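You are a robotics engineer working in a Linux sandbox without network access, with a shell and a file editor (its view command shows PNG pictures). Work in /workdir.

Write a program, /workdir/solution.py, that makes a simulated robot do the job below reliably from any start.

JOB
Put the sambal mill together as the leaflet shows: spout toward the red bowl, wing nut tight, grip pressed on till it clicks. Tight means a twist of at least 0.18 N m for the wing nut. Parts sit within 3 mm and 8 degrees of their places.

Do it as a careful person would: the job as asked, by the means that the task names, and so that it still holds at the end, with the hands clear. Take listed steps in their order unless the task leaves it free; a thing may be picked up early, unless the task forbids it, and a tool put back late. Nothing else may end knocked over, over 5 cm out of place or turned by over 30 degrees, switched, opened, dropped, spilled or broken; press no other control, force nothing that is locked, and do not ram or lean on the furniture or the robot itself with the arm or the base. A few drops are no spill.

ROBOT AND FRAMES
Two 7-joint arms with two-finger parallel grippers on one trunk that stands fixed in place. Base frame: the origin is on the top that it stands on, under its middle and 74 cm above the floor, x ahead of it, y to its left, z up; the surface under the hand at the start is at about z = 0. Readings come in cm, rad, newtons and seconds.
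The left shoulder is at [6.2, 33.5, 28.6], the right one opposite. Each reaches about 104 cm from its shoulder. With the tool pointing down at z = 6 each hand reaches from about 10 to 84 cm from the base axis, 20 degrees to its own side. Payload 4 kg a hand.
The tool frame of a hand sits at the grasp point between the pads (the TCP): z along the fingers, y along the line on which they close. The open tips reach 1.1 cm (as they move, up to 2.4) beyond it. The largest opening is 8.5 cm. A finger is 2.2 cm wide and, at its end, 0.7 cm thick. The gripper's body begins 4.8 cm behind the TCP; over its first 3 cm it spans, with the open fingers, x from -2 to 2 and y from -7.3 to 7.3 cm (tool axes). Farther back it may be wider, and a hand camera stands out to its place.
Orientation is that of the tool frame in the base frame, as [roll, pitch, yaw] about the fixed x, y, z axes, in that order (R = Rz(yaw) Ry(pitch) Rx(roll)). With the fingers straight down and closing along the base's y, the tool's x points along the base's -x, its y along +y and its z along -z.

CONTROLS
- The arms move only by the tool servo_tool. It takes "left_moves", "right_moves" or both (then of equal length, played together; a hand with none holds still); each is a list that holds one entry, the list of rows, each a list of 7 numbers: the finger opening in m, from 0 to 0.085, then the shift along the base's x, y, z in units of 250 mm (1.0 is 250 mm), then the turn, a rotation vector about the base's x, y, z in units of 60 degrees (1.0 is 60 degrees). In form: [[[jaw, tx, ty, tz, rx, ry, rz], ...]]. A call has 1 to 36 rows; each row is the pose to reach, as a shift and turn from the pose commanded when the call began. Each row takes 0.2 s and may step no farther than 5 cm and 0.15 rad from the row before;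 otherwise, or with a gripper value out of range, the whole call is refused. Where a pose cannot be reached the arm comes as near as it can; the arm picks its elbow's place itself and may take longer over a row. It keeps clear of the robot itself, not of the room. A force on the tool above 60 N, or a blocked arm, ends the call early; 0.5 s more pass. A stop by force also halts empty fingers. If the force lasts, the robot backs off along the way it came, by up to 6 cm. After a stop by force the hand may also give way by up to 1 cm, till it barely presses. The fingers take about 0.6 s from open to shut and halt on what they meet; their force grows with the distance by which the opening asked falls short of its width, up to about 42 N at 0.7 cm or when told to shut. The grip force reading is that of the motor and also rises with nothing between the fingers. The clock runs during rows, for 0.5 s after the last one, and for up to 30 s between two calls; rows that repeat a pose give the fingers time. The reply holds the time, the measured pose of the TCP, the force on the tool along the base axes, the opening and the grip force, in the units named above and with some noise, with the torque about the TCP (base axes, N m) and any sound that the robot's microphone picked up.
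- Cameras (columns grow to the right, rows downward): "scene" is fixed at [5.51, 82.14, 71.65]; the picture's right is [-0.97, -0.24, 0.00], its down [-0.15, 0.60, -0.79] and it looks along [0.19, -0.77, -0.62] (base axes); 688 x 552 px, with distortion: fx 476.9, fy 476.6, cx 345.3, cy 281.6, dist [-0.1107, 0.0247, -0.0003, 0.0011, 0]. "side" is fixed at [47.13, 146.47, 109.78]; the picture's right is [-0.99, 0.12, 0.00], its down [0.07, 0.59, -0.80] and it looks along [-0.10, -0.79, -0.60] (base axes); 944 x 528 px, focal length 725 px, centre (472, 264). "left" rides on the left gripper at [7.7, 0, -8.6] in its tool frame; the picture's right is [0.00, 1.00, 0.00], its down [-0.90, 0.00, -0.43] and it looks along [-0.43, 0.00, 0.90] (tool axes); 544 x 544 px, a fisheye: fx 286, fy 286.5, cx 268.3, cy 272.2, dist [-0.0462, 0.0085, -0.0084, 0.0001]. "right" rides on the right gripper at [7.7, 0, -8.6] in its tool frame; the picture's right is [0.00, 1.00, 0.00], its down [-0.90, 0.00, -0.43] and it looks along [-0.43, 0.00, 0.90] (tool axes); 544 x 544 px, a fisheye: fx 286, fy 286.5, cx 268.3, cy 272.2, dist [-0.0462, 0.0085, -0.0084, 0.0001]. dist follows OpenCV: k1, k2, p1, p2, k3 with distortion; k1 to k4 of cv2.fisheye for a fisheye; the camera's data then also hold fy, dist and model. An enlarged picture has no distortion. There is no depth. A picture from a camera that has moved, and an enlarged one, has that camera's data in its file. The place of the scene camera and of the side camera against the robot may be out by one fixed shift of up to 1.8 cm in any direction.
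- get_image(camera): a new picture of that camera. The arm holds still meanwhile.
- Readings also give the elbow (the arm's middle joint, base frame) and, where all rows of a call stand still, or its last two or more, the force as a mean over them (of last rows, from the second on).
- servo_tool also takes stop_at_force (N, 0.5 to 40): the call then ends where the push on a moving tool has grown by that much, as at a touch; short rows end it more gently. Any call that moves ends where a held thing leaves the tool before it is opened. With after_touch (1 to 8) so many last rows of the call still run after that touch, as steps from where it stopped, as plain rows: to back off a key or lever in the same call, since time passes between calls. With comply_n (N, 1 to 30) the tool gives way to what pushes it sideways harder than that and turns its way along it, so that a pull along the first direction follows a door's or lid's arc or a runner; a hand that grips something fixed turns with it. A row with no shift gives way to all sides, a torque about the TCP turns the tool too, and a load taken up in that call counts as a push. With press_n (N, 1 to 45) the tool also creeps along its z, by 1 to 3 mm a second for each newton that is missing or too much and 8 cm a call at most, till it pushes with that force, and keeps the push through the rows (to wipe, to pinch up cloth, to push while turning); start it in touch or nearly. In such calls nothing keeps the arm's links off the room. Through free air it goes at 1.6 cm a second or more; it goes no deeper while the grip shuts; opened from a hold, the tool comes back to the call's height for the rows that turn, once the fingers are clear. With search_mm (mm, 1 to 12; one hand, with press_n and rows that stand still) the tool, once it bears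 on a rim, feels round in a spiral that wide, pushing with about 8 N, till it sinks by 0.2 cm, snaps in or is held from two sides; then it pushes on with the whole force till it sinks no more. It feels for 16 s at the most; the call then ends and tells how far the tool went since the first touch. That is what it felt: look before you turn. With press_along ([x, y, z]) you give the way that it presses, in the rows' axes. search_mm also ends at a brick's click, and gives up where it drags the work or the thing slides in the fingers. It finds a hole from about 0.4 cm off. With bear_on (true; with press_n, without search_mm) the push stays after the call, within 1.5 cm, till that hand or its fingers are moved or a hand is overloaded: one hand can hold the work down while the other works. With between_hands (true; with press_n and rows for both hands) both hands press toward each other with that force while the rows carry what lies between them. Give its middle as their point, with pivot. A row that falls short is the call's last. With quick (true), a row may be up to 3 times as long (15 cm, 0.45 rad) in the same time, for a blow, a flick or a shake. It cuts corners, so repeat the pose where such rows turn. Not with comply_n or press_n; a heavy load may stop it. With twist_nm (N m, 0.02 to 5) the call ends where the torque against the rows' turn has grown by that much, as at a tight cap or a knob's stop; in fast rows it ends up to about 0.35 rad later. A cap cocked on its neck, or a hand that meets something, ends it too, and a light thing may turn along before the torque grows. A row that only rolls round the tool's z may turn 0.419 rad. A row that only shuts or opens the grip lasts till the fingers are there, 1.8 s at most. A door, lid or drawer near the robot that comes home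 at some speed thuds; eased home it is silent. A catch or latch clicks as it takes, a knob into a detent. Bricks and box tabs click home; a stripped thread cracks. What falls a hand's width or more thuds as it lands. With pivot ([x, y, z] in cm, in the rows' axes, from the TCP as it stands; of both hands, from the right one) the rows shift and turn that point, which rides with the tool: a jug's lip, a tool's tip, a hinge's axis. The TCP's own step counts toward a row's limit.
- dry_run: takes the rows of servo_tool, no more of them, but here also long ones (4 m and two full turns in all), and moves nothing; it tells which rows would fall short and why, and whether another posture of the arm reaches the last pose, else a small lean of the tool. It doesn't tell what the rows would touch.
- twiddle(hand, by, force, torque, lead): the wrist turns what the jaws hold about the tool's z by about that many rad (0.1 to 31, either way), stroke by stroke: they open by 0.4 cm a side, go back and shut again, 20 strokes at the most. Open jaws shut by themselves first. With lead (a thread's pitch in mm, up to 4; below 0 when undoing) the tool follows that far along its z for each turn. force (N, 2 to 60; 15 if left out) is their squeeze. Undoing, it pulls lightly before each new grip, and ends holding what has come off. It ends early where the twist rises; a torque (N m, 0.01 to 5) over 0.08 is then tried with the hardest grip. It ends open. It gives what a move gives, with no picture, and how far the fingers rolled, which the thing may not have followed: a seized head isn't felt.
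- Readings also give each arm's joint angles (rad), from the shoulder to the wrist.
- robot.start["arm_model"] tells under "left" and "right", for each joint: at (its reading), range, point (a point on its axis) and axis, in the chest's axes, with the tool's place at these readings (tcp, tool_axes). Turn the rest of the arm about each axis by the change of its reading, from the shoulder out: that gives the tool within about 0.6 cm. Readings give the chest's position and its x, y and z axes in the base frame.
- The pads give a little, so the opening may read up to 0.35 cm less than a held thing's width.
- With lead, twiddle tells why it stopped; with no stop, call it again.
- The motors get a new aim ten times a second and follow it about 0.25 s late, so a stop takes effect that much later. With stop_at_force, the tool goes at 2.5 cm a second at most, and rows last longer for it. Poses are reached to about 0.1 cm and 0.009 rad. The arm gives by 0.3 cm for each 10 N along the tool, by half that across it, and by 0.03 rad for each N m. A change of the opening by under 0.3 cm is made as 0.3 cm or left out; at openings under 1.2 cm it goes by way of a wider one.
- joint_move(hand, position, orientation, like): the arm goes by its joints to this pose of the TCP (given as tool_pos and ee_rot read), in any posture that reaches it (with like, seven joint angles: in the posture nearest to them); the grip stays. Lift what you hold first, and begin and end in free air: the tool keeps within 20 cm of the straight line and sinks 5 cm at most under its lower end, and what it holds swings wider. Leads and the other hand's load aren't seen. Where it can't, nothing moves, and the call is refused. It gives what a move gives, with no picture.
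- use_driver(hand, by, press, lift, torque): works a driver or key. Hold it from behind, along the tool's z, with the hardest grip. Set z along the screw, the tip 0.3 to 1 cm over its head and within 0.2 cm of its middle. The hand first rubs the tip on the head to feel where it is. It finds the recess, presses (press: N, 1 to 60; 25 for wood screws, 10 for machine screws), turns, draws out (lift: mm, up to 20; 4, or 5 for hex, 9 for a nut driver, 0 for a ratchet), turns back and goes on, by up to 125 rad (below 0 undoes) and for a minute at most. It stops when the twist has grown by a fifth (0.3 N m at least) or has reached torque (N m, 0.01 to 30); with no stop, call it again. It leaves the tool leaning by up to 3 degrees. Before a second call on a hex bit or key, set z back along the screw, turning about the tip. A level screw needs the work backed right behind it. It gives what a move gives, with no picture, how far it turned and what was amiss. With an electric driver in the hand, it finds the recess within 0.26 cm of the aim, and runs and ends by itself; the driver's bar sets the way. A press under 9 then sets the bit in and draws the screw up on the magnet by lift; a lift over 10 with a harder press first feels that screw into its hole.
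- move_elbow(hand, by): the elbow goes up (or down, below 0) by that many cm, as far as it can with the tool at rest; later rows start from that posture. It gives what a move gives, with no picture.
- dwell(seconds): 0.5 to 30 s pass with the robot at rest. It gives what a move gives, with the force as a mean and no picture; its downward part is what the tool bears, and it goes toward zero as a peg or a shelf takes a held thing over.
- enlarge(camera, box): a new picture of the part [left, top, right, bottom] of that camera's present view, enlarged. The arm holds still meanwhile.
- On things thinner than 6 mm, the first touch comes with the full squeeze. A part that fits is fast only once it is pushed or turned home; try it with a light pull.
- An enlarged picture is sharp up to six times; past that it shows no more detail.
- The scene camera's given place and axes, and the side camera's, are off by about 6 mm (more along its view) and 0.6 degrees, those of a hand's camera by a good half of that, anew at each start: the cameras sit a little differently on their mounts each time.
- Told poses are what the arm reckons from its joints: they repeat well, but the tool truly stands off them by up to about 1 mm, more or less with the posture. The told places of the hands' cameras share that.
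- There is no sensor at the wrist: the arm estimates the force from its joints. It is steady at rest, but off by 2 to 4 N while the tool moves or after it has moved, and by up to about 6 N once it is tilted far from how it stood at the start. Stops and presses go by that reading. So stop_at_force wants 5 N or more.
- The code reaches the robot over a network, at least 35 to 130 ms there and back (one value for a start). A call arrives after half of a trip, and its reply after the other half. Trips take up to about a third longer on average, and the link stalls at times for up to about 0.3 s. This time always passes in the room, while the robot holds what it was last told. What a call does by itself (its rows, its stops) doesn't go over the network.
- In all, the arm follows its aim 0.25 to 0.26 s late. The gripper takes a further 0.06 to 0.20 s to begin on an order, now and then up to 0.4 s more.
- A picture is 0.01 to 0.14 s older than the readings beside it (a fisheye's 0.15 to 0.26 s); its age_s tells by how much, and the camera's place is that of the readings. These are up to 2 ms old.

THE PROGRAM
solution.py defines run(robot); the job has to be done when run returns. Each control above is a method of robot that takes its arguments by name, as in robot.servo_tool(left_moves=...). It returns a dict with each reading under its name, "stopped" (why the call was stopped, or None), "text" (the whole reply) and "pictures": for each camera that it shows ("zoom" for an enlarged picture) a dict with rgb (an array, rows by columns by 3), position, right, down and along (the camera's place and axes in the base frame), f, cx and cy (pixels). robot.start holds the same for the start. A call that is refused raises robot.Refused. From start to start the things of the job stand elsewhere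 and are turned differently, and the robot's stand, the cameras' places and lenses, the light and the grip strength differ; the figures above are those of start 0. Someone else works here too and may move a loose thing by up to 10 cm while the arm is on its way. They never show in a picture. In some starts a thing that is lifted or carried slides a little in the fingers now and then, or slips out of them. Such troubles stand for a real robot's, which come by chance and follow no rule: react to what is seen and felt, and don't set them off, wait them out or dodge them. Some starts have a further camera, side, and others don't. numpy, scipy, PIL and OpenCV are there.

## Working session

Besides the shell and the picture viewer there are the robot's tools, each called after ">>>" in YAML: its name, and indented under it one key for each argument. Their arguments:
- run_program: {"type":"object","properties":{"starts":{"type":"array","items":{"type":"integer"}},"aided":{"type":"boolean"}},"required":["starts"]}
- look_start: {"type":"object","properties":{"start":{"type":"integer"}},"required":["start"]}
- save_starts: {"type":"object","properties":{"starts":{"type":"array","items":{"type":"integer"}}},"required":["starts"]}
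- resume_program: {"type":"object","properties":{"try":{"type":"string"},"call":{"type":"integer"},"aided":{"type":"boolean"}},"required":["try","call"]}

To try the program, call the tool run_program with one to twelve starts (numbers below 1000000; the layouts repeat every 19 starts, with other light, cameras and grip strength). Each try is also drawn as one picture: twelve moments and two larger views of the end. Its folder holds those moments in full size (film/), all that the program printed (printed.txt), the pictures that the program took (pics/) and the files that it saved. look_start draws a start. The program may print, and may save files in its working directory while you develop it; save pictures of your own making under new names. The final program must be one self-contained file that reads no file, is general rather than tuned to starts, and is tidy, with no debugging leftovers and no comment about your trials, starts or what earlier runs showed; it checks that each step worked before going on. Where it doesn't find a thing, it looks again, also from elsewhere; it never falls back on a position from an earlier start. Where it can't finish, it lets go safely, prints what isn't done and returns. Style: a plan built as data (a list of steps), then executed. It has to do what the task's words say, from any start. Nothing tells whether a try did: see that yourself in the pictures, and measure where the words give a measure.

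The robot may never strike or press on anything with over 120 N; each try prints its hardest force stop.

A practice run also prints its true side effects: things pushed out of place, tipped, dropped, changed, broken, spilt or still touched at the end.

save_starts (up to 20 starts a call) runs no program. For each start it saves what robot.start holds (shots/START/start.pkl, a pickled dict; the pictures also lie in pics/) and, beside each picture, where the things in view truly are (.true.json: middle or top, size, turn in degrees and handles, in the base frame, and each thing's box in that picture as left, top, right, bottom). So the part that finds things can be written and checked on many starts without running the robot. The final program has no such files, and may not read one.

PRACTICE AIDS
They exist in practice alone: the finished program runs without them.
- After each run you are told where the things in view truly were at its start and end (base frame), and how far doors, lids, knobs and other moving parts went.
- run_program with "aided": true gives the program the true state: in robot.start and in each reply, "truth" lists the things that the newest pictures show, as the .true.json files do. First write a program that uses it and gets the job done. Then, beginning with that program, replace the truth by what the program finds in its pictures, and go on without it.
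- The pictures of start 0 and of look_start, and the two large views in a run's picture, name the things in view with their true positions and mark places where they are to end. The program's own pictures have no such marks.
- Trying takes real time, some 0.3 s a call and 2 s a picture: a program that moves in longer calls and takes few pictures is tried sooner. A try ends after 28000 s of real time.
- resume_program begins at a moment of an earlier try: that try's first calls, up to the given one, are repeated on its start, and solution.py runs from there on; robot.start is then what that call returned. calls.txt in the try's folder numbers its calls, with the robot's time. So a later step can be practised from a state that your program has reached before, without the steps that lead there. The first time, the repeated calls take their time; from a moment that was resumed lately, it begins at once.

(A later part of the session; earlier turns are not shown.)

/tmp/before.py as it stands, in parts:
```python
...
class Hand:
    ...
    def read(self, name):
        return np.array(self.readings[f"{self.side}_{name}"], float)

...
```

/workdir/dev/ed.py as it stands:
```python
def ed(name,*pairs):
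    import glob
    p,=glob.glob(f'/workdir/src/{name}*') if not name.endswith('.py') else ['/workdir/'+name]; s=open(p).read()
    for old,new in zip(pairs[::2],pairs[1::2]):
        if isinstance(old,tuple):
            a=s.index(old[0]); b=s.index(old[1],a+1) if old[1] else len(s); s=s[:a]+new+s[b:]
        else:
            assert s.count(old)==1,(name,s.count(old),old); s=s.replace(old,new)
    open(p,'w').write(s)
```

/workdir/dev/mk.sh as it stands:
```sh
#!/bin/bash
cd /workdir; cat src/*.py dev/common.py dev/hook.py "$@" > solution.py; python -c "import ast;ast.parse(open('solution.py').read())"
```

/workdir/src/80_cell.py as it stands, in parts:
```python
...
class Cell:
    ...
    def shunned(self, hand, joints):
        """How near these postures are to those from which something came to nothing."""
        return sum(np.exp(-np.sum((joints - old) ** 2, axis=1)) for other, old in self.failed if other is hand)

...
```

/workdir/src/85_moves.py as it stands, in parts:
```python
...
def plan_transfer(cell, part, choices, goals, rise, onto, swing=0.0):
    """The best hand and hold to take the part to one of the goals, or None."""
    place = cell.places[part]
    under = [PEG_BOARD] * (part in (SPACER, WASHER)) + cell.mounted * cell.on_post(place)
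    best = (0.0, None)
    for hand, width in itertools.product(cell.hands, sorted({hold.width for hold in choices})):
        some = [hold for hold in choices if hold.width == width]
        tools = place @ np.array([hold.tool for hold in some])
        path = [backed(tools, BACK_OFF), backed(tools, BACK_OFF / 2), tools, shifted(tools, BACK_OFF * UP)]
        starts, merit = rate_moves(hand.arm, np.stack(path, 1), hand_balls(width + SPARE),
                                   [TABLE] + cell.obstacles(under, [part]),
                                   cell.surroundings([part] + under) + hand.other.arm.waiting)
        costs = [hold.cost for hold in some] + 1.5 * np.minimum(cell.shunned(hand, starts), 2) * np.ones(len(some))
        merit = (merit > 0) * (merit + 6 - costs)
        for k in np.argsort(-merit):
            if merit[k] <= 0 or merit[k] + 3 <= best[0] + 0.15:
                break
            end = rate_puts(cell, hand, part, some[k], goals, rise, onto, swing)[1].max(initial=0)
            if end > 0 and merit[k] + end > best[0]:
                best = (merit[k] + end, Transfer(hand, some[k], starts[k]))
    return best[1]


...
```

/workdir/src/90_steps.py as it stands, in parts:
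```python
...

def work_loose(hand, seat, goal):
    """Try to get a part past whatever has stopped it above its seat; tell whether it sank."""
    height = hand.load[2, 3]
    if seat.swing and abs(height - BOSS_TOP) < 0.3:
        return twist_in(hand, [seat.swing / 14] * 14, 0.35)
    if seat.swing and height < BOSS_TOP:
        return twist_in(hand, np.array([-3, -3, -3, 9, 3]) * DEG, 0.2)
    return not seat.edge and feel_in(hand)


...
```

```bash
cd /workdir; cp -r src /tmp/src_032; python - <<'E'
exec(open('/workdir/dev/ed.py').read())
ed('90','def work_loose(hand, seat, goal):','def work_loose(hand, seat):','work_loose(hand, seat, goal)','work_loose(hand, seat)')
ed('85','costs = [hold.cost for hold in some] + 1.5 * np.minimum(cell.shunned(hand, starts), 2) * np.ones(len(some))','costs = np.array([hold.cost for hold in some]) + 1.5 * np.minimum(cell.shunned(hand, starts), 2)')
E
cat src/60* src/70* src/80*
```

```text
# ---------------------------------------------------------------- moving a hand

class Hand:
    """One arm with its gripper and camera."""

    def __init__(self, robot, side, readings):
        self.robot, self.side, self.readings = robot, side, readings
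        self.arm = Arm(robot.start, side)
        self.lens = Lens(robot.start["pictures"][side])
        self.jaw = OPEN
        self.aim = self.pose[:3, 3]
        self.stopped = None
        self.sounds = []
        self.other = None
        self.part = None          # what the fingers hold
        self.held = None          # its pose in the tool frame
        self.span = 0.0           # its width between the fingers
        self.doubtful = False     # whether it has to be put down and taken afresh

    def read(self, name):
        return np.array(self.readings[f"{self.side}_{name}"], float)

    @property
    def pose(self):
        roll, pitch, yaw = self.read("ee_rot")
        return frame(self.read("tool_pos"), yaw, pitch, roll)

    @property
    def joints(self):
        return self.read("joint angles")

    @property
    def width(self):
        return float(self.read("width"))

    @property
    def carried(self):
        """The balls that ride on the tool."""
        load = [carry(self.held, self.part.balls())] if self.part else []
        return np.vstack([hand_balls(self.width)] + load)

    @property
    def load(self):
        """The pose of the held part."""
        return self.pose @ self.held

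    @property
    def pivot(self):
        """From the TCP to the foot of the held part's axis."""
        return [float(v) for v in self.load[:3, 3] - self.pose[:3, 3]]

    @property
    def gripping(self):
        return self.part is not None and max(self.span - 0.5, 0.08) < self.width < self.span + 0.5

    def check_grip(self):
        if not self.gripping:
            raise Trouble(f"the {self.part.name} is not properly in the fingers")

    def call(self, control, **arguments):
        try:
            reply = getattr(self.robot, control)(**arguments)
        except self.robot.Refused as refusal:
            raise Trouble(f"the {self.side} arm refused: {refusal}") from None
        self.readings.update(reply)
        self.stopped = reply["stopped"]
        self.sounds += re.findall(r"heard: (.*)", reply["text"])
        return reply

    def play(self, steps, **options):
        """Run rows, each a shift (cm) and a turn (rad) from where the call begins."""
        rows = [[self.jaw / 100, *map(float, np.r_[step[:3] / 25, step[3:] / (60 * DEG)])] for step in steps]
        self.call("servo_tool", **{f"{self.side}_moves": [rows]}, **options)
        self.note_aim(None if "press_n" in options else self.aim + steps[-1][:3])

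    def note_aim(self, aim):
        """Keep track of the commanded place; after a stop or a press it is where the tool stands."""
        here = self.pose[:3, 3]
        self.aim = here if aim is None or self.stopped or np.linalg.norm(aim - here) > 0.25 else aim

    def shift(self, step, pace=3.0, **options):
        """Go straight by a shift and turn, at pace cm a row; tell whether the whole way was gone."""
        step = np.r_[step, np.zeros(6 - len(step))]
        count = int(np.ceil(max(np.linalg.norm(step[:3]) / pace, np.linalg.norm(step[3:]) / 0.12, 1)))
        for done in range(0, count, 36):
            self.play(np.arange(1, min(36, count - done) + 1)[:, None] * step / count, **options)
            if self.stopped:
                return False
        return True

    def go(self, goal, pace=3.0, **options):
        """Go straight to a pose, and make up once for a miss."""
        for _ in range(2):
            step = np.r_[goal[:3, 3] - self.aim, difference(self.pose, goal)[3:]]
            arrived = self.shift(step, pace, **options)
            miss = np.linalg.norm(goal[:3, 3] - self.pose[:3, 3])
            if miss < 0.14 or not arrived:
                break
            self.aim = self.pose[:3, 3]
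        if miss > 0.4 or not arrived:
            raise Trouble(f"the {self.side} hand did not get to its place ({self.stopped or 'it fell short'})")

    def set_jaw(self, opening):
        self.jaw = float(np.clip(opening, 0, OPEN))
        self.play(np.zeros((2, 6)))

    def swing(self, joints):
        """Go by the joints to a posture."""
        tool = self.arm.posture(joints)[2]
        self.call("joint_move", hand=self.side, position=[float(v) for v in tool[:3, 3]],
                  orientation=[float(v) for v in Rotation.from_matrix(tool[:3, :3]).as_euler("xyz")],
                  like=[float(v) for v in joints])
        self.note_aim(tool[:3, 3])

    def look(self, points=None):
        """The camera's whole view, or an enlarged one round the given points."""
        if points is None:
            picture = self.robot.get_image(camera=self.side)["pictures"][self.side]
        else:
            camera = self.pose @ MOUNT @ self.lens.fix
            pixels = to_pixels(self.lens.data, apply(inverse(camera), points))
            size = np.array(self.lens.size)
            half = np.clip(np.ptp(pixels, axis=0).max() / 2 + 4, size.min() / 12, size.min() / 2)
            middle = np.clip((pixels.min(axis=0) + pixels.max(axis=0)) / 2, half, size - half)
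            window = [int(v) for v in np.r_[middle - half, middle + half]]
            picture = self.robot.enlarge(camera=self.side, box=window)["pictures"]["zoom"]
        return self.view(picture)

    def view(self, picture):
        return View(picture, self.lens, self.width, [self.blockers])

    @property
    def blockers(self):
        """The parts of the robot, other than this gripper, that may stand before its camera."""
        return np.vstack([self.other.arm.balls(self.other.joints, self.other.width),
                          self.arm.balls(self.joints, self.width)[:16], TRUNK_BALLS])


# ---------------------------------------------------------------- routes through free air

JOINT_WEIGHTS = np.array([1, 1.5, 1, 1, 0.5, 0.5, 0.25])
DICE = np.random.default_rng(0)


def leg_is_free(arm, start, goal, carried, obstacles):
    """Whether a straight joint move keeps its distance, and stays as near the direct line as the robot demands."""
    joints = along(start, goal, 3 + int(np.abs((goal - start) * (1, 1, 1, 1, 0.6, 0.6, 0.3)).max() / 0.03))
    path = arm.posture(joints)[2][:, :3, 3]
    if rod_distance(path, path[0], path[-1]).max() > 17 or path[:, 2].min() < path[[0, -1], 2].min() - 4:
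        return False
    gaps = arm.gaps(joints, carried, obstacles)
    near_ends = np.min([gaps[:, [k]] + 0.3 * np.linalg.norm(path - path[k], axis=1) for k in (0, -1)], axis=0)
    return np.all(gaps > np.maximum(min(2.8, gaps[:, [0, -1]].min()), np.minimum(near_ends, 0.8)) - 0.3)


def find_route(arm, start, goal, carried, obstacles, extra=0, refused=()):
    """Postures to pass through, the goal last, with straight joint moves between them; none if there is no way.

    So many extra postures are drawn at random, and the refused moves are left out.
    """
    stops = [start, goal]
    for joints in (start, goal):
        tool = arm.posture(joints)[2]
        outward = unit((tool[:3, 3] - arm.shoulder) * (1, 1, 0))
        stops += [arm.joints(shifted(tool, out * outward + rise * UP))
                  for rise in (0, 7, 15, 25, 35) for out in (0, 9, -10, -20)]
    for share in (0, 0.25, 0.5, 0.75, 1):
        between = start + share * (goal - start)
        for lift, bend in ((0.1, 1.3), (0.1, 1.7), (0.4, 1.0), (0.4, 1.5), (-0.15, 1.6), (-0.35, 1.7), (-0.2, 2.1)):
            stops.append(np.array([between[0], lift, 0, bend, 0, min(np.pi - lift - bend, 1.9), between[6]]))
    drawn = np.array(stops)[DICE.integers(len(stops), size=extra)] + DICE.normal(0, 0.15, (extra, 7)) / JOINT_WEIGHTS
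    stops = np.vstack([stops, drawn])
    room, tools = arm.clearance(stops, carried, obstacles), arm.posture(stops)[2]
    upright = tools[:, 2, 2] < max(tools[:2, 2, 2].max(), -0.5) + 0.1
    usable = (np.arange(len(stops)) < 2) | (room > 1.5) & (arm.slack(stops) > 0.03) & upright
    stops = stops[usable]
    cost = 0.3 + np.linalg.norm((stops[:, None] - stops) * JOINT_WEIGHTS, axis=-1) ** (2 if extra else 1)
    for move in refused:
        cost[np.ix_(*(np.abs(stops - end).max(axis=1) < 0.05 for end in move))] = np.inf
    checked = set()
    while len(checked) < 200 + 2 * extra:
        lengths, previous = csgraph.dijkstra(cost, indices=0, return_predecessors=True)
        if not np.isfinite(lengths[1]):
            break
        path = [1]
        while path[0] != 0:
            path.insert(0, previous[path[0]])
        for a, b in zip(path, path[1:]):
            if (a, b) not in checked:
                checked.add((a, b))
                if not leg_is_free(arm, stops[a], stops[b], carried, obstacles):
                    cost[a, b] = np.inf
                    break
        else:
            return [*stops[path[1:-1]], goal]
    return []


def rate_moves(arm, tools, carried, close, others):
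    """Judge straight moves, each a row of tool poses: give the first joints and a merit, above 0 if it can be done.

    The hand may come close to some obstacles; it should keep away from the others.
    """
    best, merit = np.zeros((len(tools), 7)), np.zeros(len(tools))
    if np.all((tools[..., 2, :3] @ carried[:, :3].T + tools[..., 2, 3:] - carried[:, 3]).min(axis=(1, 2)) < 0):
        return best, merit
    for swivel in (0, 0.3, -0.3, 0.65, -0.65):
        joints = arm.joints(tools, swivel)
        miss = np.linalg.norm(arm.posture(joints)[2][..., :3, 3] - tools[..., :3, 3], axis=-1).max(axis=1)
        jump = np.abs(np.diff(joints, axis=1, prepend=joints[:, :1])).max(axis=(1, 2))
        slack = arm.slack(joints).min(axis=1)
        worth = np.flatnonzero((miss < 0.05) & (jump < 1.0) & (slack > 0.07) & (merit < 2.6 - abs(swivel)))
        if not len(worth):
            continue
        touch, room = (arm.clearance(joints[worth], carried, group).min(axis=1) for group in (close, others))
        score = 1 + np.minimum(room / 2.5, 1) + np.minimum(slack[worth] / 0.35, 1) - abs(swivel)
        better = (touch > 0.05) & (room > 0.3) & (score > merit[worth])
        best[worth[better]], merit[worth[better]] = joints[worth[better], 0], score[better]
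    return best, merit


def viewpoints(target, azimuths, elevations, distances, aims=(0, 15, -15)):
    """Tool poses from which the camera looks at the target, off its axis by one of the aims."""
    poses = []
    for azimuth, elevation, distance, aim in itertools.product(azimuths, elevations, distances, aims):
        tool = pointing_down((0, 0, 0), azimuth, (64.5 - elevation + aim) * DEG)
        eye = target + distance * frame(yaw=azimuth, pitch=-elevation * DEG)[:3, 0]
        poses.append(shifted(tool, eye - (tool @ MOUNT)[:3, 3]))
    return np.array(poses)


# ---------------------------------------------------------------- the two hands and what they know

TABLE = wall(np.zeros(3), UP)
LENS_DOUBT = (0.3, 0.3, 0.3, 0.006, 0.006, 0.006)


class Cell:
    """The robot's hands, and where everything round them is."""

    def __init__(self, robot):
        self.robot = robot
        readings = dict(robot.start)
        self.hands = [Hand(robot, side, readings) for side in ("left", "right")]
        self.hands[0].other, self.hands[1].other = self.hands[::-1]
        self.fixtures = list(TRUNK)
        self.places = {}
        self.mounted = [MILL]
        self.last_seen = {}
        self.searching = False    # whether things may stand on the table that are not among the places
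        self.failed = []          # (hand, joints) from which a pick or a look came to nothing
        self.twist = 0.0          # what the wing nut has been found to bear

    def posts(self):
        """The feet of the spindle and of the crank's pin."""
        return [self.places[MILL][:3, 3]] + ([apply(self.places[CRANK], CRANK_PIN)] if CRANK in self.mounted else [])

    def on_post(self, place):
        """Whether a part at this place is on or over a post."""
        return bool(place[2, 3] > 4 and any(np.linalg.norm(place[:2, 3] - post[:2]) < 3 for post in self.posts()))

    def lose(self, part, place=None):
        self.last_seen[part] = self.places.pop(part, place)
        self.mounted = [thing for thing in self.mounted if thing is not part]

    def shunned(self, hand, joints):
        """How near these postures are to those from which something came to nothing."""
        return sum(np.exp(-np.sum((joints - old) ** 2, axis=1)) for other, old in self.failed if other is hand)

    def obstacles(self, things, without=()):
        return [obstacle for thing in things if thing in self.places and thing not in without
                for obstacle in thing.obstacles(self.places[thing])]

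    def surroundings(self, without=()):
        return self.fixtures + [padded(TABLE, 9.5)] * self.searching + self.obstacles(self.places, without)

    def screens(self, thing):
        """The shapes that may hide the thing's edges."""
        found = [(other.shape, pose) for other, pose in self.places.items() if other is not thing
                 and (thing not in self.places or np.linalg.norm(pose[:2, 3] - self.places[thing][:2, 3]) < 16)]
        return found + [(hand.part.shape, hand.load) for hand in self.hands if hand.part not in (None, thing)]

    def travel(self, hand, joints):
        """Take a hand through free air to a posture."""
        if np.abs(joints - hand.joints).max() < 0.01:
            return
        obstacles = [TABLE] + self.surroundings() + hand.other.arm.obstacles(hand.other.joints)
        refused = []
        for attempt, extra in enumerate((0, 120, 120, 300) + (120, 300) * 4):
            if attempt > 3 + len(refused):
                break
            for posture in find_route(hand.arm, hand.joints, joints, hand.carried, obstacles, extra, refused):
                try:
                    hand.swing(posture)
                except Trouble:
                    refused.append((hand.joints, posture))
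                    break
                if hand.stopped:
                    raise Trouble(f"the {hand.side} arm was stopped: {hand.stopped}")
                if posture is joints:
                    return
        raise NoWay(f"the {hand.side} arm has no free way")

    def park(self, hand):
        """Take a hand high up and to its own side."""
        side = np.sign(hand.arm.shoulder[1])
        tools = np.array([[frame(hand.arm.shoulder, side * turn * DEG) @ pointing_down((out, 0, 14), 0)]
                          for turn in (25, 0, 50, 75, -15, 100) for out in (32, 24)])
        joints, merit = rate_moves(hand.arm, tools, hand.carried, [TABLE], [padded(o, 4) for o in self.surroundings()])
        if not merit.any():
            raise NoWay(f"the {hand.side} arm has no room to wait in")
        self.travel(hand, joints[np.argmax((merit > 0) * (merit + 3 - np.arange(len(merit)) * 0.15))])

    def make_room(self, hand):
        """Get the other hand out of this one's way."""
        try:
            self.park(hand.other)
        except NoWay:
            self.park(hand)
            self.park(hand.other)

    def take_view(self, hand, tools, merits, avoid=()):
        """Go to the best of some viewpoints that can be reached."""
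        obstacles = self.surroundings() + hand.other.arm.obstacles(hand.other.joints) + list(avoid)
        order = np.argsort(-merits)
        for first in range(0, len(order), 60):
            some = order[first:first + 60]
            joints, merit = rate_moves(hand.arm, tools[some, None], hand.carried, [padded(TABLE, 4)],
                                       [padded(obstacle, 2) for obstacle in obstacles])
            effort = np.linalg.norm((joints - hand.joints) * JOINT_WEIGHTS, axis=1)
            cost = 0.3 * effort + 4 * self.shunned(hand, joints) - merit - merits[some] - 99 * (merit > 0)
            for k in np.argsort(cost)[:4]:
                if merit[k] > 0:
                    try:
                        self.travel(hand, joints[k])
                    except NoWay:
                        continue
                    hand.call("dwell", seconds=0.5)
                    return
        raise NoWay(f"the {hand.side} camera finds no place to look from")

    def calibrate(self, hand):
        """Find where the camera truly sits on the hand, from three views of the mill; give the whole views."""
        mill, close, wide = self.places[MILL], [], []
        towards = bearing(mill[:3, 3] - hand.arm.shoulder)
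        for turn, elevation in ((-100, 50), (0, 75), (100, 50)):
            turns = np.array([0, 15, -15, 30, -30, 50, -50])
            tools = viewpoints(apply(mill, (0, 0, 9)), towards + (turn + turns) * DEG,
                               (elevation, elevation + 12), (27, 34), [0])
            self.take_view(hand, tools, -0.1 * np.arange(len(tools)))
            close.append(hand.look(apply(mill, MILL.outline())))
            wide.append(hand.look())
        mill = search(MILL.shape, mill, close, 2.0, np.arange(-6, 7, 3) * DEG)[0]
        for slack in (1.2, 0.6, 0.3):
            fit = refine(MILL.shape, mill, close, slack=slack, camera_doubt=LENS_DOUBT)
            mill, hand.lens.fix = fit.pose, hand.lens.fix @ fit.fixes[0]
        if fit.support < 0.55:
            hand.lens.fix = np.eye(4)
            raise Trouble("the mill base does not look as it should")
        self.places[MILL] = mill
        return wide

    def free_hands(self, target):
        return sorted((hand for hand in self.hands if not hand.part),
                      key=lambda hand: np.linalg.norm(hand.arm.shoulder - target))

    def shares_seen(self, points, tools, blockers):
        """For each tool pose, the share of the points that its camera would show."""
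        others = [carry(place, thing.balls()) for thing, place in self.places.items()
                  if thing.bulk and np.linalg.norm(place[:2, 3] - points.mean(axis=0)[:2]) > 5]
        blockers = np.vstack([blockers] + others)
        cameras = tools @ MOUNT
        rays = unit(points - cameras[:, None, :3, 3]) @ cameras[:, :3, :3]
        clear = [in_sight(camera[:3, 3], points, blockers) for camera in cameras]
        return np.mean((rays[..., 2] > 0.7) & (rays[..., 1] < 0.15) & clear, axis=1)

    def camera_over(self, points, anew=False):
        """A hand whose camera looks down on the points, moved there if need be; None if there is no such place."""
        points, target = points[::1 + len(points) // 150], points.mean(axis=0)
        for hand in [] if anew else self.free_hands(target):
            ray = (hand.pose @ MOUNT)[:3, 3] - target
            overhead = np.linalg.norm(ray) < min(55, 1.35 * ray[2])
            if overhead and self.shares_seen(points, hand.pose[None], hand.blockers) > 0.97:
                return hand
        tools = viewpoints(target, AROUND[::2], (85, 65, 50), (40, 50), [0])
        return self.aim_camera(points, tools, -(tools @ MOUNT)[:, 2, 2])

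    def another_view(self, points, views):
        """The views, and an enlarged picture of the points from a side that they do not show yet."""
        target = points.mean(axis=0)
        tools = viewpoints(target, AROUND, (38, 50, 70), (26, 34), [0])
        alike = unit((tools @ MOUNT)[:, :3, 3] - target) @ unit(np.array([view.eye for view in views]) - target).T
        hand = self.aim_camera(points, tools, -5 * np.maximum(alike.max(axis=1), 0.5))
        return views + ([hand.look(points)] if hand else [])

    def aim_camera(self, points, tools, merits):
        """Take a free hand to a tool pose of high merit that shows the points well; give that hand, or None."""
        for hand in self.free_hands(points.mean(axis=0)):
            try:
                self.make_room(hand)
                seen = self.shares_seen(points, tools, np.vstack([hand.blockers[:-len(TRUNK_BALLS) - 9], TRUNK_BALLS]))
                self.take_view(hand, tools, 8 * seen + merits)
                return hand
            except NoWay:
                continue
        return None
```

```bash
cd /workdir; timeout 500 python dev/t_plan.py 0 1 2>&1 | tail -30; bash dev/mk.sh dev/h_log.py; wc -l solution.py
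```

```text
0 spout:r19w0.4 lower:l39 brass:l39 upper:l0 hoppe:l30 crank:l0w1.6 nylon:l0 wing:STAGE l32w1.8 crank:r0 (9s)
1 spout:l19w0.4 lower:l39 brass:l39 upper:l32 hoppe:l30 crank:l18w1.6 nylon:l0 wing:STAGE l46w1.8 crank:l18 (7s)
2373 solution.py
```

>>> run_program:
  starts: [96,97,98,100,102,103,105,106,108,110,111,113]
  aided: true

```text
start 96: the program ran to its end; ended at 1111 s after 499 calls; force stops 0; side effects: none; picture: runs/033_start96/film.png
truly, at the start (base frame, cm): spouted pan middle [38.3, 44.5, 1.2], turned -75.0 degrees; lower burr middle [21.5, 46.3, 1.5], turned 98.0 degrees; brass spacer middle [20.4, -2.6, 1.9], turned -90.0 degrees; upper burr middle [17.3, -30.0, 4.7], turned 86.0 degrees; hopper middle [34.4, -19.6, 2.9], turned 39.0 degrees; crank middle [10.9, -4.7, 1.5], turned -63.0 degrees; nylon washer middle [20.5, -8.2, 2.1], turned -90.0 degrees; wing nut middle [9.8, 41.2, 1.0], turned -63.0 degrees; crank grip middle [21.1, 57.8, 2.9], turned 84.0 degrees; leaflet middle [61.6, 15.2, 13.3], turned -87.0 degrees; sealed shallot tub middle [45.0, 63.0, 4.0], turned -90.0 degrees; peg board middle [20.5, -5.4, 1.0], turned -90.0 degrees; sambal bowl middle [29.0, 24.5, 2.1], turned 180.0 degrees
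truly, at the end (base frame, cm): spouted pan middle [29.0, 15.0, 6.7], turned -90.0 degrees; lower burr middle [29.0, 13.0, 7.4], turned -37.0 degrees; brass spacer middle [29.0, 13.0, 8.9], turned -136.0 degrees; upper burr middle [29.0, 13.0, 13.9], turned 88.0 degrees; hopper middle [29.0, 12.9, 13.7], turned 38.0 degrees; crank middle [28.8, 8.0, 18.5], turned -93.0 degrees; nylon washer middle [29.1, 13.1, 19.0], turned 177.0 degrees; wing nut middle [29.0, 13.0, 20.5], turned 137.0 degrees; crank grip middle [28.5, 3.0, 20.9], turned -9.0 degrees; sealed chilli tub middle [45.0, -37.0, 4.0], turned -90.0 degrees; sealed shallot tub middle [45.0, 63.0, 4.0], turned -90.0 degrees
The wing nut bears a twist of 0.31 N m.
[487] heard: snap
The mill is assembled.

start 97: the program ran to its end; ended at 1623 s after 696 calls; force stops 0; side effects: none; picture: runs/033_start97/film.png
truly, at the start (base frame, cm): spouted pan middle [43.2, 16.2, 1.2], turned -91.0 degrees; lower burr middle [34.8, 39.7, 1.5], turned -105.0 degrees; brass spacer middle [25.7, -13.8, 1.9], turned -104.0 degrees; upper burr middle [11.3, -24.7, 4.7], turned 89.0 degrees; hopper middle [43.0, -21.7, 2.9], turned 170.0 degrees; crank middle [11.2, 8.6, 1.5], turned -100.0 degrees; nylon washer middle [24.4, -19.2, 2.1], turned -104.0 degrees; wing nut middle [23.3, 25.7, 1.0], turned -118.0 degrees; crank grip middle [19.6, 40.4, 2.9], turned 141.0 degrees; sambal bowl middle [29.0, 14.5, 2.1], turned 180.0 degrees; peg board middle [25.1, -16.5, 1.0], turned -104.0 degrees; leaflet middle [60.6, 0.4, 13.3], turned -91.0 degrees
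truly, at the end (base frame, cm): spouted pan middle [29.0, 4.9, 6.7], turned -91.0 degrees; lower burr middle [29.0, 3.0, 7.4], turned -90.0 degrees; brass spacer middle [29.0, 3.0, 8.9], turned -146.0 degrees; upper burr middle [29.0, 3.0, 13.9], turned -32.0 degrees; hopper middle [29.1, 2.9, 13.7], turned -176.0 degrees; crank middle [28.8, -2.0, 18.5], turned -93.0 degrees; nylon washer middle [29.1, 3.0, 19.0], turned -100.0 degrees; wing nut middle [29.0, 3.0, 20.5], turned -118.0 degrees; crank grip middle [28.5, -7.0, 20.9], turned -85.0 degrees; sealed chilli tub middle [45.0, -47.0, 4.0], turned -90.0 degrees; sealed shallot tub middle [45.0, 53.0, 4.0], turned -90.0 degrees
[121] heard: thud
lower burr on the boss: the left arm was stopped: stopped (left hand): the held thing left the tool; the commanded pose is now the measured one
[221] heard: thud
upper burr on the spacer: the left arm was stopped: stopped (left hand): the held thing left the tool; the commanded pose is now the measured one
upper burr on the spacer: the right hand did not get to its place (stopped in row 7 (right hand): the force on the tool changed by as much as was asked; the commanded pose now lies on the row's line, as far along as the tool got)
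nylon washer on the crank: the nylon washer is no longer where it was
nylon washer on the crank: the nylon washer is not properly in the fingers
The wing nut bears a twist of 0.32 N m.
[606] heard: thud
grip on the crank's pin: the right arm was stopped: stopped (right hand): the held thing left the tool; the commanded pose is now the measured one
grip on the crank's pin: the right arm was stopped: stopped (right hand): the held thing left the tool; the commanded pose is now the measured one
[686] heard: snap
The mill is assembled.

start 98: the program ran to its end; ended at 1115 s after 501 calls; force stops 0; side effects: none; picture: runs/033_start98/film.png
truly, at the start (base frame, cm): spouted pan middle [26.7, 25.4, 1.2], turned 157.0 degrees; lower burr middle [29.0, 9.5, 1.5], turned -7.0 degrees; brass spacer middle [3.2, -10.7, 1.9], turned -79.0 degrees; upper burr middle [-5.5, -25.7, 4.7], turned 102.0 degrees; hopper middle [24.9, -22.4, 2.9], turned 25.0 degrees; crank middle [37.3, -37.4, 1.5], turned 50.0 degrees; nylon washer middle [4.2, -16.2, 2.1], turned -79.0 degrees; wing nut middle [9.8, 9.2, 1.0], turned -68.0 degrees; crank grip middle [5.0, 22.9, 2.9], turned 14.0 degrees; leaflet middle [50.7, -7.4, 13.3], turned -87.0 degrees; sambal bowl middle [19.0, 9.5, 2.1], turned 180.0 degrees
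truly, at the end (base frame, cm): spouted pan middle [19.0, 0.0, 6.7], turned -91.0 degrees; lower burr middle [19.0, -2.1, 7.4], turned 28.0 degrees; brass spacer middle [19.0, -2.0, 8.9], turned -38.0 degrees; upper burr middle [19.0, -2.1, 13.9], turned 93.0 degrees; hopper middle [19.0, -2.0, 13.7], turned 25.0 degrees; crank middle [19.2, -7.0, 18.5], turned -89.0 degrees; nylon washer middle [19.0, -1.9, 19.0], turned 171.0 degrees; wing nut middle [19.0, -2.0, 20.5], turned -113.0 degrees; crank grip middle [19.3, -12.0, 20.9], turned 0.0 degrees; sealed shallot tub middle [35.0, 48.0, 4.0], turned -90.0 degrees; sealed chilli tub middle [35.0, -52.0, 4.0], turned -90.0 degrees
pan on the boss, spout toward the bowl: the spouted pan is no longer where it was
The wing nut bears a twist of 0.33 N m.
[492] heard: snap
The mill is assembled.

start 100: the program ran to its end; ended at 1436 s after 627 calls; force stops 0; side effects: none; picture: runs/033_start100/film.png
truly, at the start (base frame, cm): spouted pan middle [25.5, 24.0, 1.2], turned -78.0 degrees; lower burr middle [9.4, 4.7, 1.5], turned -87.0 degrees; brass spacer middle [12.2, -17.1, 1.9], turned -101.0 degrees; upper burr middle [-0.5, -13.9, 4.7], turned -154.0 degrees; hopper middle [30.4, -29.6, 2.9], turned 23.0 degrees; crank middle [30.8, -16.1, 1.5], turned 167.0 degrees; nylon washer middle [11.1, -22.6, 2.1], turned -101.0 degrees; wing nut middle [11.3, 12.5, 1.0], turned -27.0 degrees; crank grip middle [12.7, 25.8, 2.9], turned 4.0 degrees; leaflet middle [55.1, -14.0, 13.3], turned -94.0 degrees; sambal bowl middle [24.0, 9.5, 2.1], turned 180.0 degrees
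truly, at the end (base frame, cm): spouted pan middle [23.9, -0.1, 6.7], turned -90.0 degrees; lower burr middle [24.0, -2.0, 7.4], turned -148.0 degrees; brass spacer middle [23.9, -2.0, 8.9], turned -119.0 degrees; upper burr middle [24.0, -2.1, 13.9], turned 87.0 degrees; hopper middle [24.0, -2.1, 13.7], turned 17.0 degrees; crank middle [23.7, -7.0, 18.5], turned -94.0 degrees; nylon washer middle [24.0, -2.0, 19.0], turned 176.0 degrees; wing nut middle [24.0, -2.0, 20.5], turned 100.0 degrees; crank grip middle [23.3, -12.0, 20.9], turned -19.0 degrees; sealed shallot tub middle [40.0, 48.0, 4.0], turned -90.0 degrees; sealed chilli tub middle [40.0, -52.0, 4.0], turned -90.0 degrees
upper burr on the spacer: the upper burr is not properly in the fingers
upper burr on the spacer: the left arm has no free way
The wing nut bears a twist of 0.63 N m.
[618] heard: snap
The mill is assembled.

start 102: the program ran to its end; ended at 1096 s after 521 calls; force stops 0; side effects: none; picture: runs/033_start102/film.png
truly, at the start (base frame, cm): spouted pan middle [46.3, 52.7, 1.2], turned 61.0 degrees; lower burr middle [10.3, 48.6, 1.5], turned 164.0 degrees; brass spacer middle [24.1, 9.3, 1.9], turned -115.0 degrees; upper burr middle [7.0, 11.6, 4.7], turned 24.0 degrees; hopper middle [36.2, 8.4, 2.9], turned 176.0 degrees; crank middle [12.8, -7.7, 1.5], turned 163.0 degrees; nylon washer middle [21.8, 4.2, 2.1], turned -115.0 degrees; wing nut middle [34.8, 54.6, 1.0], turned 94.0 degrees; crank grip middle [18.3, 56.5, 2.9], turned 68.0 degrees; leaflet middle [58.5, 16.6, 13.3], turned -78.0 degrees
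truly, at the end (base frame, cm): spouted pan middle [29.1, 25.0, 6.7], turned -90.0 degrees; lower burr middle [29.0, 23.0, 7.4], turned 29.0 degrees; brass spacer middle [29.0, 23.0, 8.9], turned -116.0 degrees; upper burr middle [29.0, 23.0, 13.9], turned 28.0 degrees; hopper middle [29.0, 23.0, 13.7], turned 173.0 degrees; crank middle [28.7, 18.0, 18.5], turned -94.0 degrees; nylon washer middle [29.1, 23.0, 19.0], turned 170.0 degrees; wing nut middle [29.0, 23.0, 20.5], turned -80.0 degrees; crank grip middle [28.4, 13.0, 20.9], turned -28.0 degrees; sealed chilli tub middle [45.0, -27.0, 4.0], turned -90.0 degrees; sambal bowl middle [29.0, 34.5, 2.1], turned 180.0 degrees
The wing nut bears a twist of 0.31 N m.
[510] heard: snap
The mill is assembled.

start 103: the program ran to its end; ended at 1204 s after 518 calls; force stops 0; side effects: none; picture: runs/033_start103/film.png
truly, at the start (base frame, cm): spouted pan middle [25.6, 29.5, 1.2], turned 40.0 degrees; lower burr middle [17.4, 13.7, 1.5], turned -170.0 degrees; brass spacer middle [15.3, -7.7, 1.9], turned -98.0 degrees; upper burr middle [45.4, -34.8, 4.7], turned -68.0 degrees; hopper middle [44.3, -21.4, 2.9], turned 177.0 degrees; crank middle [20.2, -30.6, 1.5], turned -99.0 degrees; nylon washer middle [14.5, -13.2, 2.1], turned -98.0 degrees; wing nut middle [30.1, 46.1, 1.0], turned -52.0 degrees; crank grip middle [0.0, 14.9, 2.9], turned 110.0 degrees; leaflet middle [51.5, 15.2, 13.3], turned -75.0 degrees; sambal bowl middle [29.0, 14.5, 2.1], turned 180.0 degrees; sealed chilli tub middle [45.0, -47.0, 4.0], turned -90.0 degrees
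truly, at the end (base frame, cm): spouted pan middle [29.1, 4.9, 6.7], turned -90.0 degrees; lower burr middle [29.0, 3.0, 7.4], turned 150.0 degrees; brass spacer middle [29.1, 3.0, 8.9], turned -31.0 degrees; upper burr middle [29.0, 2.9, 13.9], turned 28.0 degrees; hopper middle [29.0, 3.0, 13.7], turned -168.0 degrees; crank middle [28.8, -2.0, 18.5], turned -92.0 degrees; nylon washer middle [29.0, 3.0, 19.0], turned 178.0 degrees; wing nut middle [29.0, 3.0, 20.5], turned 110.0 degrees; crank grip middle [28.6, -7.0, 20.9], turned 18.0 degrees; sealed chilli tub middle [45.0, -47.0, 4.0], turned -90.0 degrees; sealed shallot tub middle [45.0, 53.0, 4.0], turned -90.0 degrees
The wing nut bears a twist of 0.47 N m.
[506] heard: snap
The mill is assembled.

start 105: the program ran to its end; ended at 1067 s after 484 calls; force stops 0; side effects: none; picture: runs/033_start105/film.png
truly, at the start (base frame, cm): spouted pan middle [35.5, 30.0, 1.2], turned 97.0 degrees; lower burr middle [41.3, 6.2, 1.5], turned 67.0 degrees; brass spacer middle [17.9, -1.5, 1.9], turned -84.0 degrees; upper burr middle [41.9, -9.2, 4.7], turned -73.0 degrees; hopper middle [32.4, -26.9, 2.9], turned 90.0 degrees; crank middle [10.9, -18.9, 1.5], turned -116.0 degrees; nylon washer middle [18.5, -7.0, 2.1], turned -84.0 degrees; wing nut middle [4.1, 23.3, 1.0], turned -48.0 degrees; crank grip middle [17.2, 4.8, 2.9], turned -11.0 degrees; sambal bowl middle [29.0, 14.5, 2.1], turned 180.0 degrees; leaflet middle [59.1, -4.3, 13.3], turned -88.0 degrees
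truly, at the end (base frame, cm): spouted pan middle [29.0, 4.9, 6.7], turned -91.0 degrees; lower burr middle [29.0, 3.0, 7.4], turned -149.0 degrees; brass spacer middle [29.0, 3.0, 8.9], turned -165.0 degrees; upper burr middle [29.0, 2.9, 13.9], turned -29.0 degrees; hopper middle [28.9, 3.0, 13.7], turned 89.0 degrees; crank middle [29.1, -2.0, 18.5], turned -89.0 degrees; nylon washer middle [29.0, 3.1, 19.0], turned 180.0 degrees; wing nut middle [29.0, 3.0, 20.5], turned -115.0 degrees; crank grip middle [29.1, -7.0, 20.9], turned -102.0 degrees; sealed chilli tub middle [45.0, -47.0, 4.0], turned -90.0 degrees; sealed shallot tub middle [45.0, 53.0, 4.0], turned -90.0 degrees
The wing nut bears a twist of 0.33 N m.
[471] heard: snap
The mill is assembled.

start 106: the program ran to its end; ended at 1193 s after 507 calls; force stops 0; side effects: none; picture: runs/033_start106/film.png
truly, at the start (base frame, cm): spouted pan middle [36.1, 18.2, 1.2], turned -89.0 degrees; lower burr middle [12.3, -4.8, 1.5], turned -85.0 degrees; brass spacer middle [20.5, -14.5, 1.9], turned -81.0 degrees; upper burr middle [9.9, -23.0, 4.7], turned 180.0 degrees; hopper middle [38.2, -36.2, 2.9], turned 37.0 degrees; crank middle [16.8, -43.4, 1.5], turned -166.0 degrees; nylon washer middle [21.4, -20.0, 2.1], turned -81.0 degrees; wing nut middle [9.7, 15.3, 1.0], turned 149.0 degrees; crank grip middle [8.2, 2.9, 2.9], turned -148.0 degrees; leaflet middle [55.1, -3.6, 13.3], turned -90.0 degrees; sambal bowl middle [24.0, 9.5, 2.1], turned 180.0 degrees; sealed chilli tub middle [40.0, -52.0, 4.0], turned -90.0 degrees
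truly, at the end (base frame, cm): spouted pan middle [24.0, -0.1, 6.7], turned -90.0 degrees; lower burr middle [24.0, -2.0, 7.4], turned 151.0 degrees; brass spacer middle [24.0, -2.0, 8.9], turned -68.0 degrees; upper burr middle [24.0, -2.1, 13.9], turned -143.0 degrees; hopper middle [24.0, -2.0, 13.7], turned 154.0 degrees; crank middle [24.5, -7.0, 18.5], turned -84.0 degrees; nylon washer middle [24.0, -1.9, 19.0], turned -146.0 degrees; wing nut middle [24.0, -2.0, 20.5], turned -62.0 degrees; crank grip middle [25.0, -12.0, 20.9], turned 128.0 degrees; sealed shallot tub middle [40.0, 48.0, 4.0], turned -90.0 degrees; sealed chilli tub middle [40.0, -52.0, 4.0], turned -90.0 degrees
The wing nut bears a twist of 0.32 N m.
[492] heard: snap
The mill is assembled.

start 108: the program ran to its end; ended at 1178 s after 535 calls; force stops 0; side effects: none; picture: runs/033_start108/film.png
truly, at the start (base frame, cm): spouted pan middle [35.0, 32.8, 1.2], turned 117.0 degrees; lower burr middle [6.3, 16.0, 1.5], turned -166.0 degrees; brass spacer middle [14.9, -14.3, 1.9], turned -55.0 degrees; upper burr middle [29.8, -25.6, 4.7], turned -63.0 degrees; hopper middle [43.7, -27.0, 2.9], turned -6.0 degrees; crank middle [38.0, -9.8, 1.5], turned 19.0 degrees; nylon washer middle [18.1, -18.9, 2.1], turned -55.0 degrees; wing nut middle [23.1, 41.5, 1.0], turned -161.0 degrees; crank grip middle [10.9, 8.3, 2.9], turned 117.0 degrees; sambal bowl middle [29.0, 14.5, 2.1], turned 180.0 degrees; leaflet middle [60.7, 4.6, 13.3], turned -89.0 degrees
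truly, at the end (base frame, cm): spouted pan middle [29.0, 4.9, 6.7], turned -91.0 degrees; lower burr middle [29.0, 2.9, 7.4], turned 150.0 degrees; brass spacer middle [29.0, 2.9, 8.9], turned 180.0 degrees; upper burr middle [29.0, 2.9, 13.9], turned 28.0 degrees; hopper middle [29.0, 2.9, 13.7], turned 21.0 degrees; crank middle [28.9, -2.0, 18.5], turned -92.0 degrees; nylon washer middle [29.0, 3.0, 19.0], turned 174.0 degrees; wing nut middle [29.0, 3.0, 20.5], turned 118.0 degrees; crank grip middle [28.6, -7.0, 20.9], turned 25.0 degrees; sealed chilli tub middle [45.0, -47.0, 4.0], turned -90.0 degrees; sealed shallot tub middle [45.0, 53.0, 4.0], turned -90.0 degrees
The wing nut bears a twist of 0.36 N m.
[522] heard: snap
The mill is assembled.

start 110: the program ran to its end; ended at 1945 s after 791 calls; force stops 0; side effects: none; picture: runs/033_start110/film.png
truly, at the start (base frame, cm): spouted pan middle [20.5, 23.5, 1.2], turned -75.0 degrees; lower burr middle [12.3, 9.0, 1.5], turned -6.0 degrees; brass spacer middle [11.5, -13.2, 1.9], turned -119.0 degrees; upper burr middle [27.5, -14.3, 4.7], turned -85.0 degrees; hopper middle [23.0, -28.4, 2.9], turned -21.0 degrees; crank middle [21.9, -45.5, 1.5], turned 158.0 degrees; nylon washer middle [8.8, -18.1, 2.1], turned -119.0 degrees; wing nut middle [24.8, 38.4, 1.0], turned -144.0 degrees; crank grip middle [8.6, -1.9, 2.9], turned -115.0 degrees; leaflet middle [53.9, 9.6, 13.3], turned -93.0 degrees; sambal bowl middle [24.0, 9.5, 2.1], turned 180.0 degrees
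truly, at the end (base frame, cm): spouted pan middle [24.0, -0.1, 6.7], turned -90.0 degrees; lower burr middle [24.0, -2.0, 7.4], turned -96.0 degrees; brass spacer middle [24.0, -2.1, 8.9], turned 75.0 degrees; upper burr middle [24.0, -2.1, 13.9], turned -29.0 degrees; hopper middle [24.0, -2.1, 13.7], turned -24.0 degrees; crank middle [24.0, -7.0, 18.5], turned -90.0 degrees; nylon washer middle [24.0, -2.0, 19.0], turned 10.0 degrees; wing nut middle [24.0, -2.0, 20.5], turned -67.0 degrees; crank grip middle [24.0, -12.0, 20.9], turned -68.0 degrees; sealed shallot tub middle [40.0, 48.0, 4.0], turned -90.0 degrees; sealed chilli tub middle [40.0, -52.0, 4.0], turned -90.0 degrees
brass spacer in the lower burr: the right hand did not get to its place (stopped in row 4 (right hand): the force on the tool changed by as much as was asked; the commanded pose now lies on the row's line, as far along as the tool got)
brass spacer in the lower burr: the brass spacer is not to be seen where the fingers should hold it
[242] heard: thud
brass spacer in the lower burr: the right arm was stopped: stopped (right hand): the held thing left the tool; the commanded pose is now the measured one
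brass spacer in the lower burr: the brass spacer is not properly in the fingers
brass spacer in the lower burr: the brass spacer is not properly in the fingers
[566] heard: thud
wing nut started on the thread: the right arm was stopped: stopped (right hand): the held thing left the tool; the commanded pose is now the measured one
The wing nut bears a twist of 0.41 N m.
[782] heard: snap
The mill is assembled.

start 111: the program ran to its end; ended at 1137 s after 515 calls; force stops 0; side effects: none; picture: runs/033_start111/film.png
truly, at the start (base frame, cm): spouted pan middle [34.2, 19.7, 1.2], turned 179.0 degrees; lower burr middle [3.6, -12.2, 1.5], turned -110.0 degrees; brass spacer middle [16.3, -18.5, 1.9], turned -87.0 degrees; upper burr middle [27.3, -28.1, 4.7], turned -89.0 degrees; hopper middle [23.5, -41.7, 2.9], turned 44.0 degrees; crank middle [5.8, -44.3, 1.5], turned -26.0 degrees; nylon washer middle [16.5, -24.1, 2.1], turned -87.0 degrees; wing nut middle [12.6, 20.5, 1.0], turned -180.0 degrees; crank grip middle [10.4, 15.1, 2.9], turned -81.0 degrees; leaflet middle [47.1, -15.6, 13.3], turned -103.0 degrees; sambal bowl middle [19.0, 4.5, 2.1], turned 180.0 degrees
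truly, at the end (base frame, cm): spouted pan middle [19.1, -5.1, 6.7], turned -91.0 degrees; lower burr middle [19.0, -7.0, 7.4], turned 35.0 degrees; brass spacer middle [19.0, -7.1, 8.9], turned -67.0 degrees; upper burr middle [19.0, -7.0, 13.9], turned 29.0 degrees; hopper middle [19.0, -7.0, 13.7], turned 44.0 degrees; crank middle [18.9, -12.0, 18.5], turned -91.0 degrees; nylon washer middle [19.0, -6.9, 19.0], turned 177.0 degrees; wing nut middle [19.0, -7.0, 20.5], turned 60.0 degrees; crank grip middle [18.8, -17.0, 20.9], turned -113.0 degrees; sealed shallot tub middle [35.0, 43.0, 4.0], turned -90.0 degrees; sealed chilli tub middle [35.0, -57.0, 4.0], turned -90.0 degrees
The wing nut bears a twist of 0.42 N m.
[506] heard: snap
The mill is assembled.

start 113: the program ran to its end; ended at 1095 s after 493 calls; force stops 0; side effects: none; picture: runs/033_start113/film.png
truly, at the start (base frame, cm): spouted pan middle [30.6, 47.7, 1.2], turned -5.0 degrees; lower burr middle [40.6, 33.3, 1.5], turned -104.0 degrees; brass spacer middle [24.3, 10.8, 1.9], turned -90.0 degrees; upper burr middle [32.0, 8.8, 4.7], turned 163.0 degrees; hopper middle [23.7, -22.4, 2.9], turned 15.0 degrees; crank middle [16.1, -1.0, 1.5], turned -101.0 degrees; nylon washer middle [24.2, 5.2, 2.1], turned -90.0 degrees; wing nut middle [16.9, 56.0, 1.0], turned -49.0 degrees; crank grip middle [42.7, 60.7, 2.9], turned -66.0 degrees; sambal bowl middle [29.0, 34.5, 2.1], turned 180.0 degrees; leaflet middle [60.5, 24.7, 13.3], turned -86.0 degrees
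truly, at the end (base frame, cm): spouted pan middle [29.1, 24.9, 6.7], turned -91.0 degrees; lower burr middle [29.0, 23.0, 7.4], turned -89.0 degrees; brass spacer middle [29.0, 23.0, 8.9], turned -37.0 degrees; upper burr middle [29.0, 23.0, 13.9], turned -152.0 degrees; hopper middle [29.0, 22.9, 13.7], turned 13.0 degrees; crank middle [28.8, 18.0, 18.5], turned -92.0 degrees; nylon washer middle [29.1, 23.0, 19.0], turned 168.0 degrees; wing nut middle [29.0, 23.0, 20.5], turned -121.0 degrees; crank grip middle [28.6, 13.0, 20.9], turned -157.0 degrees; sealed chilli tub middle [45.0, -27.0, 4.0], turned -90.0 degrees; sambal bowl middle [29.0, 34.5, 2.1], turned 180.0 degrees
The wing nut bears a twist of 0.39 N m.
[482] heard: snap
The mill is assembled.
```

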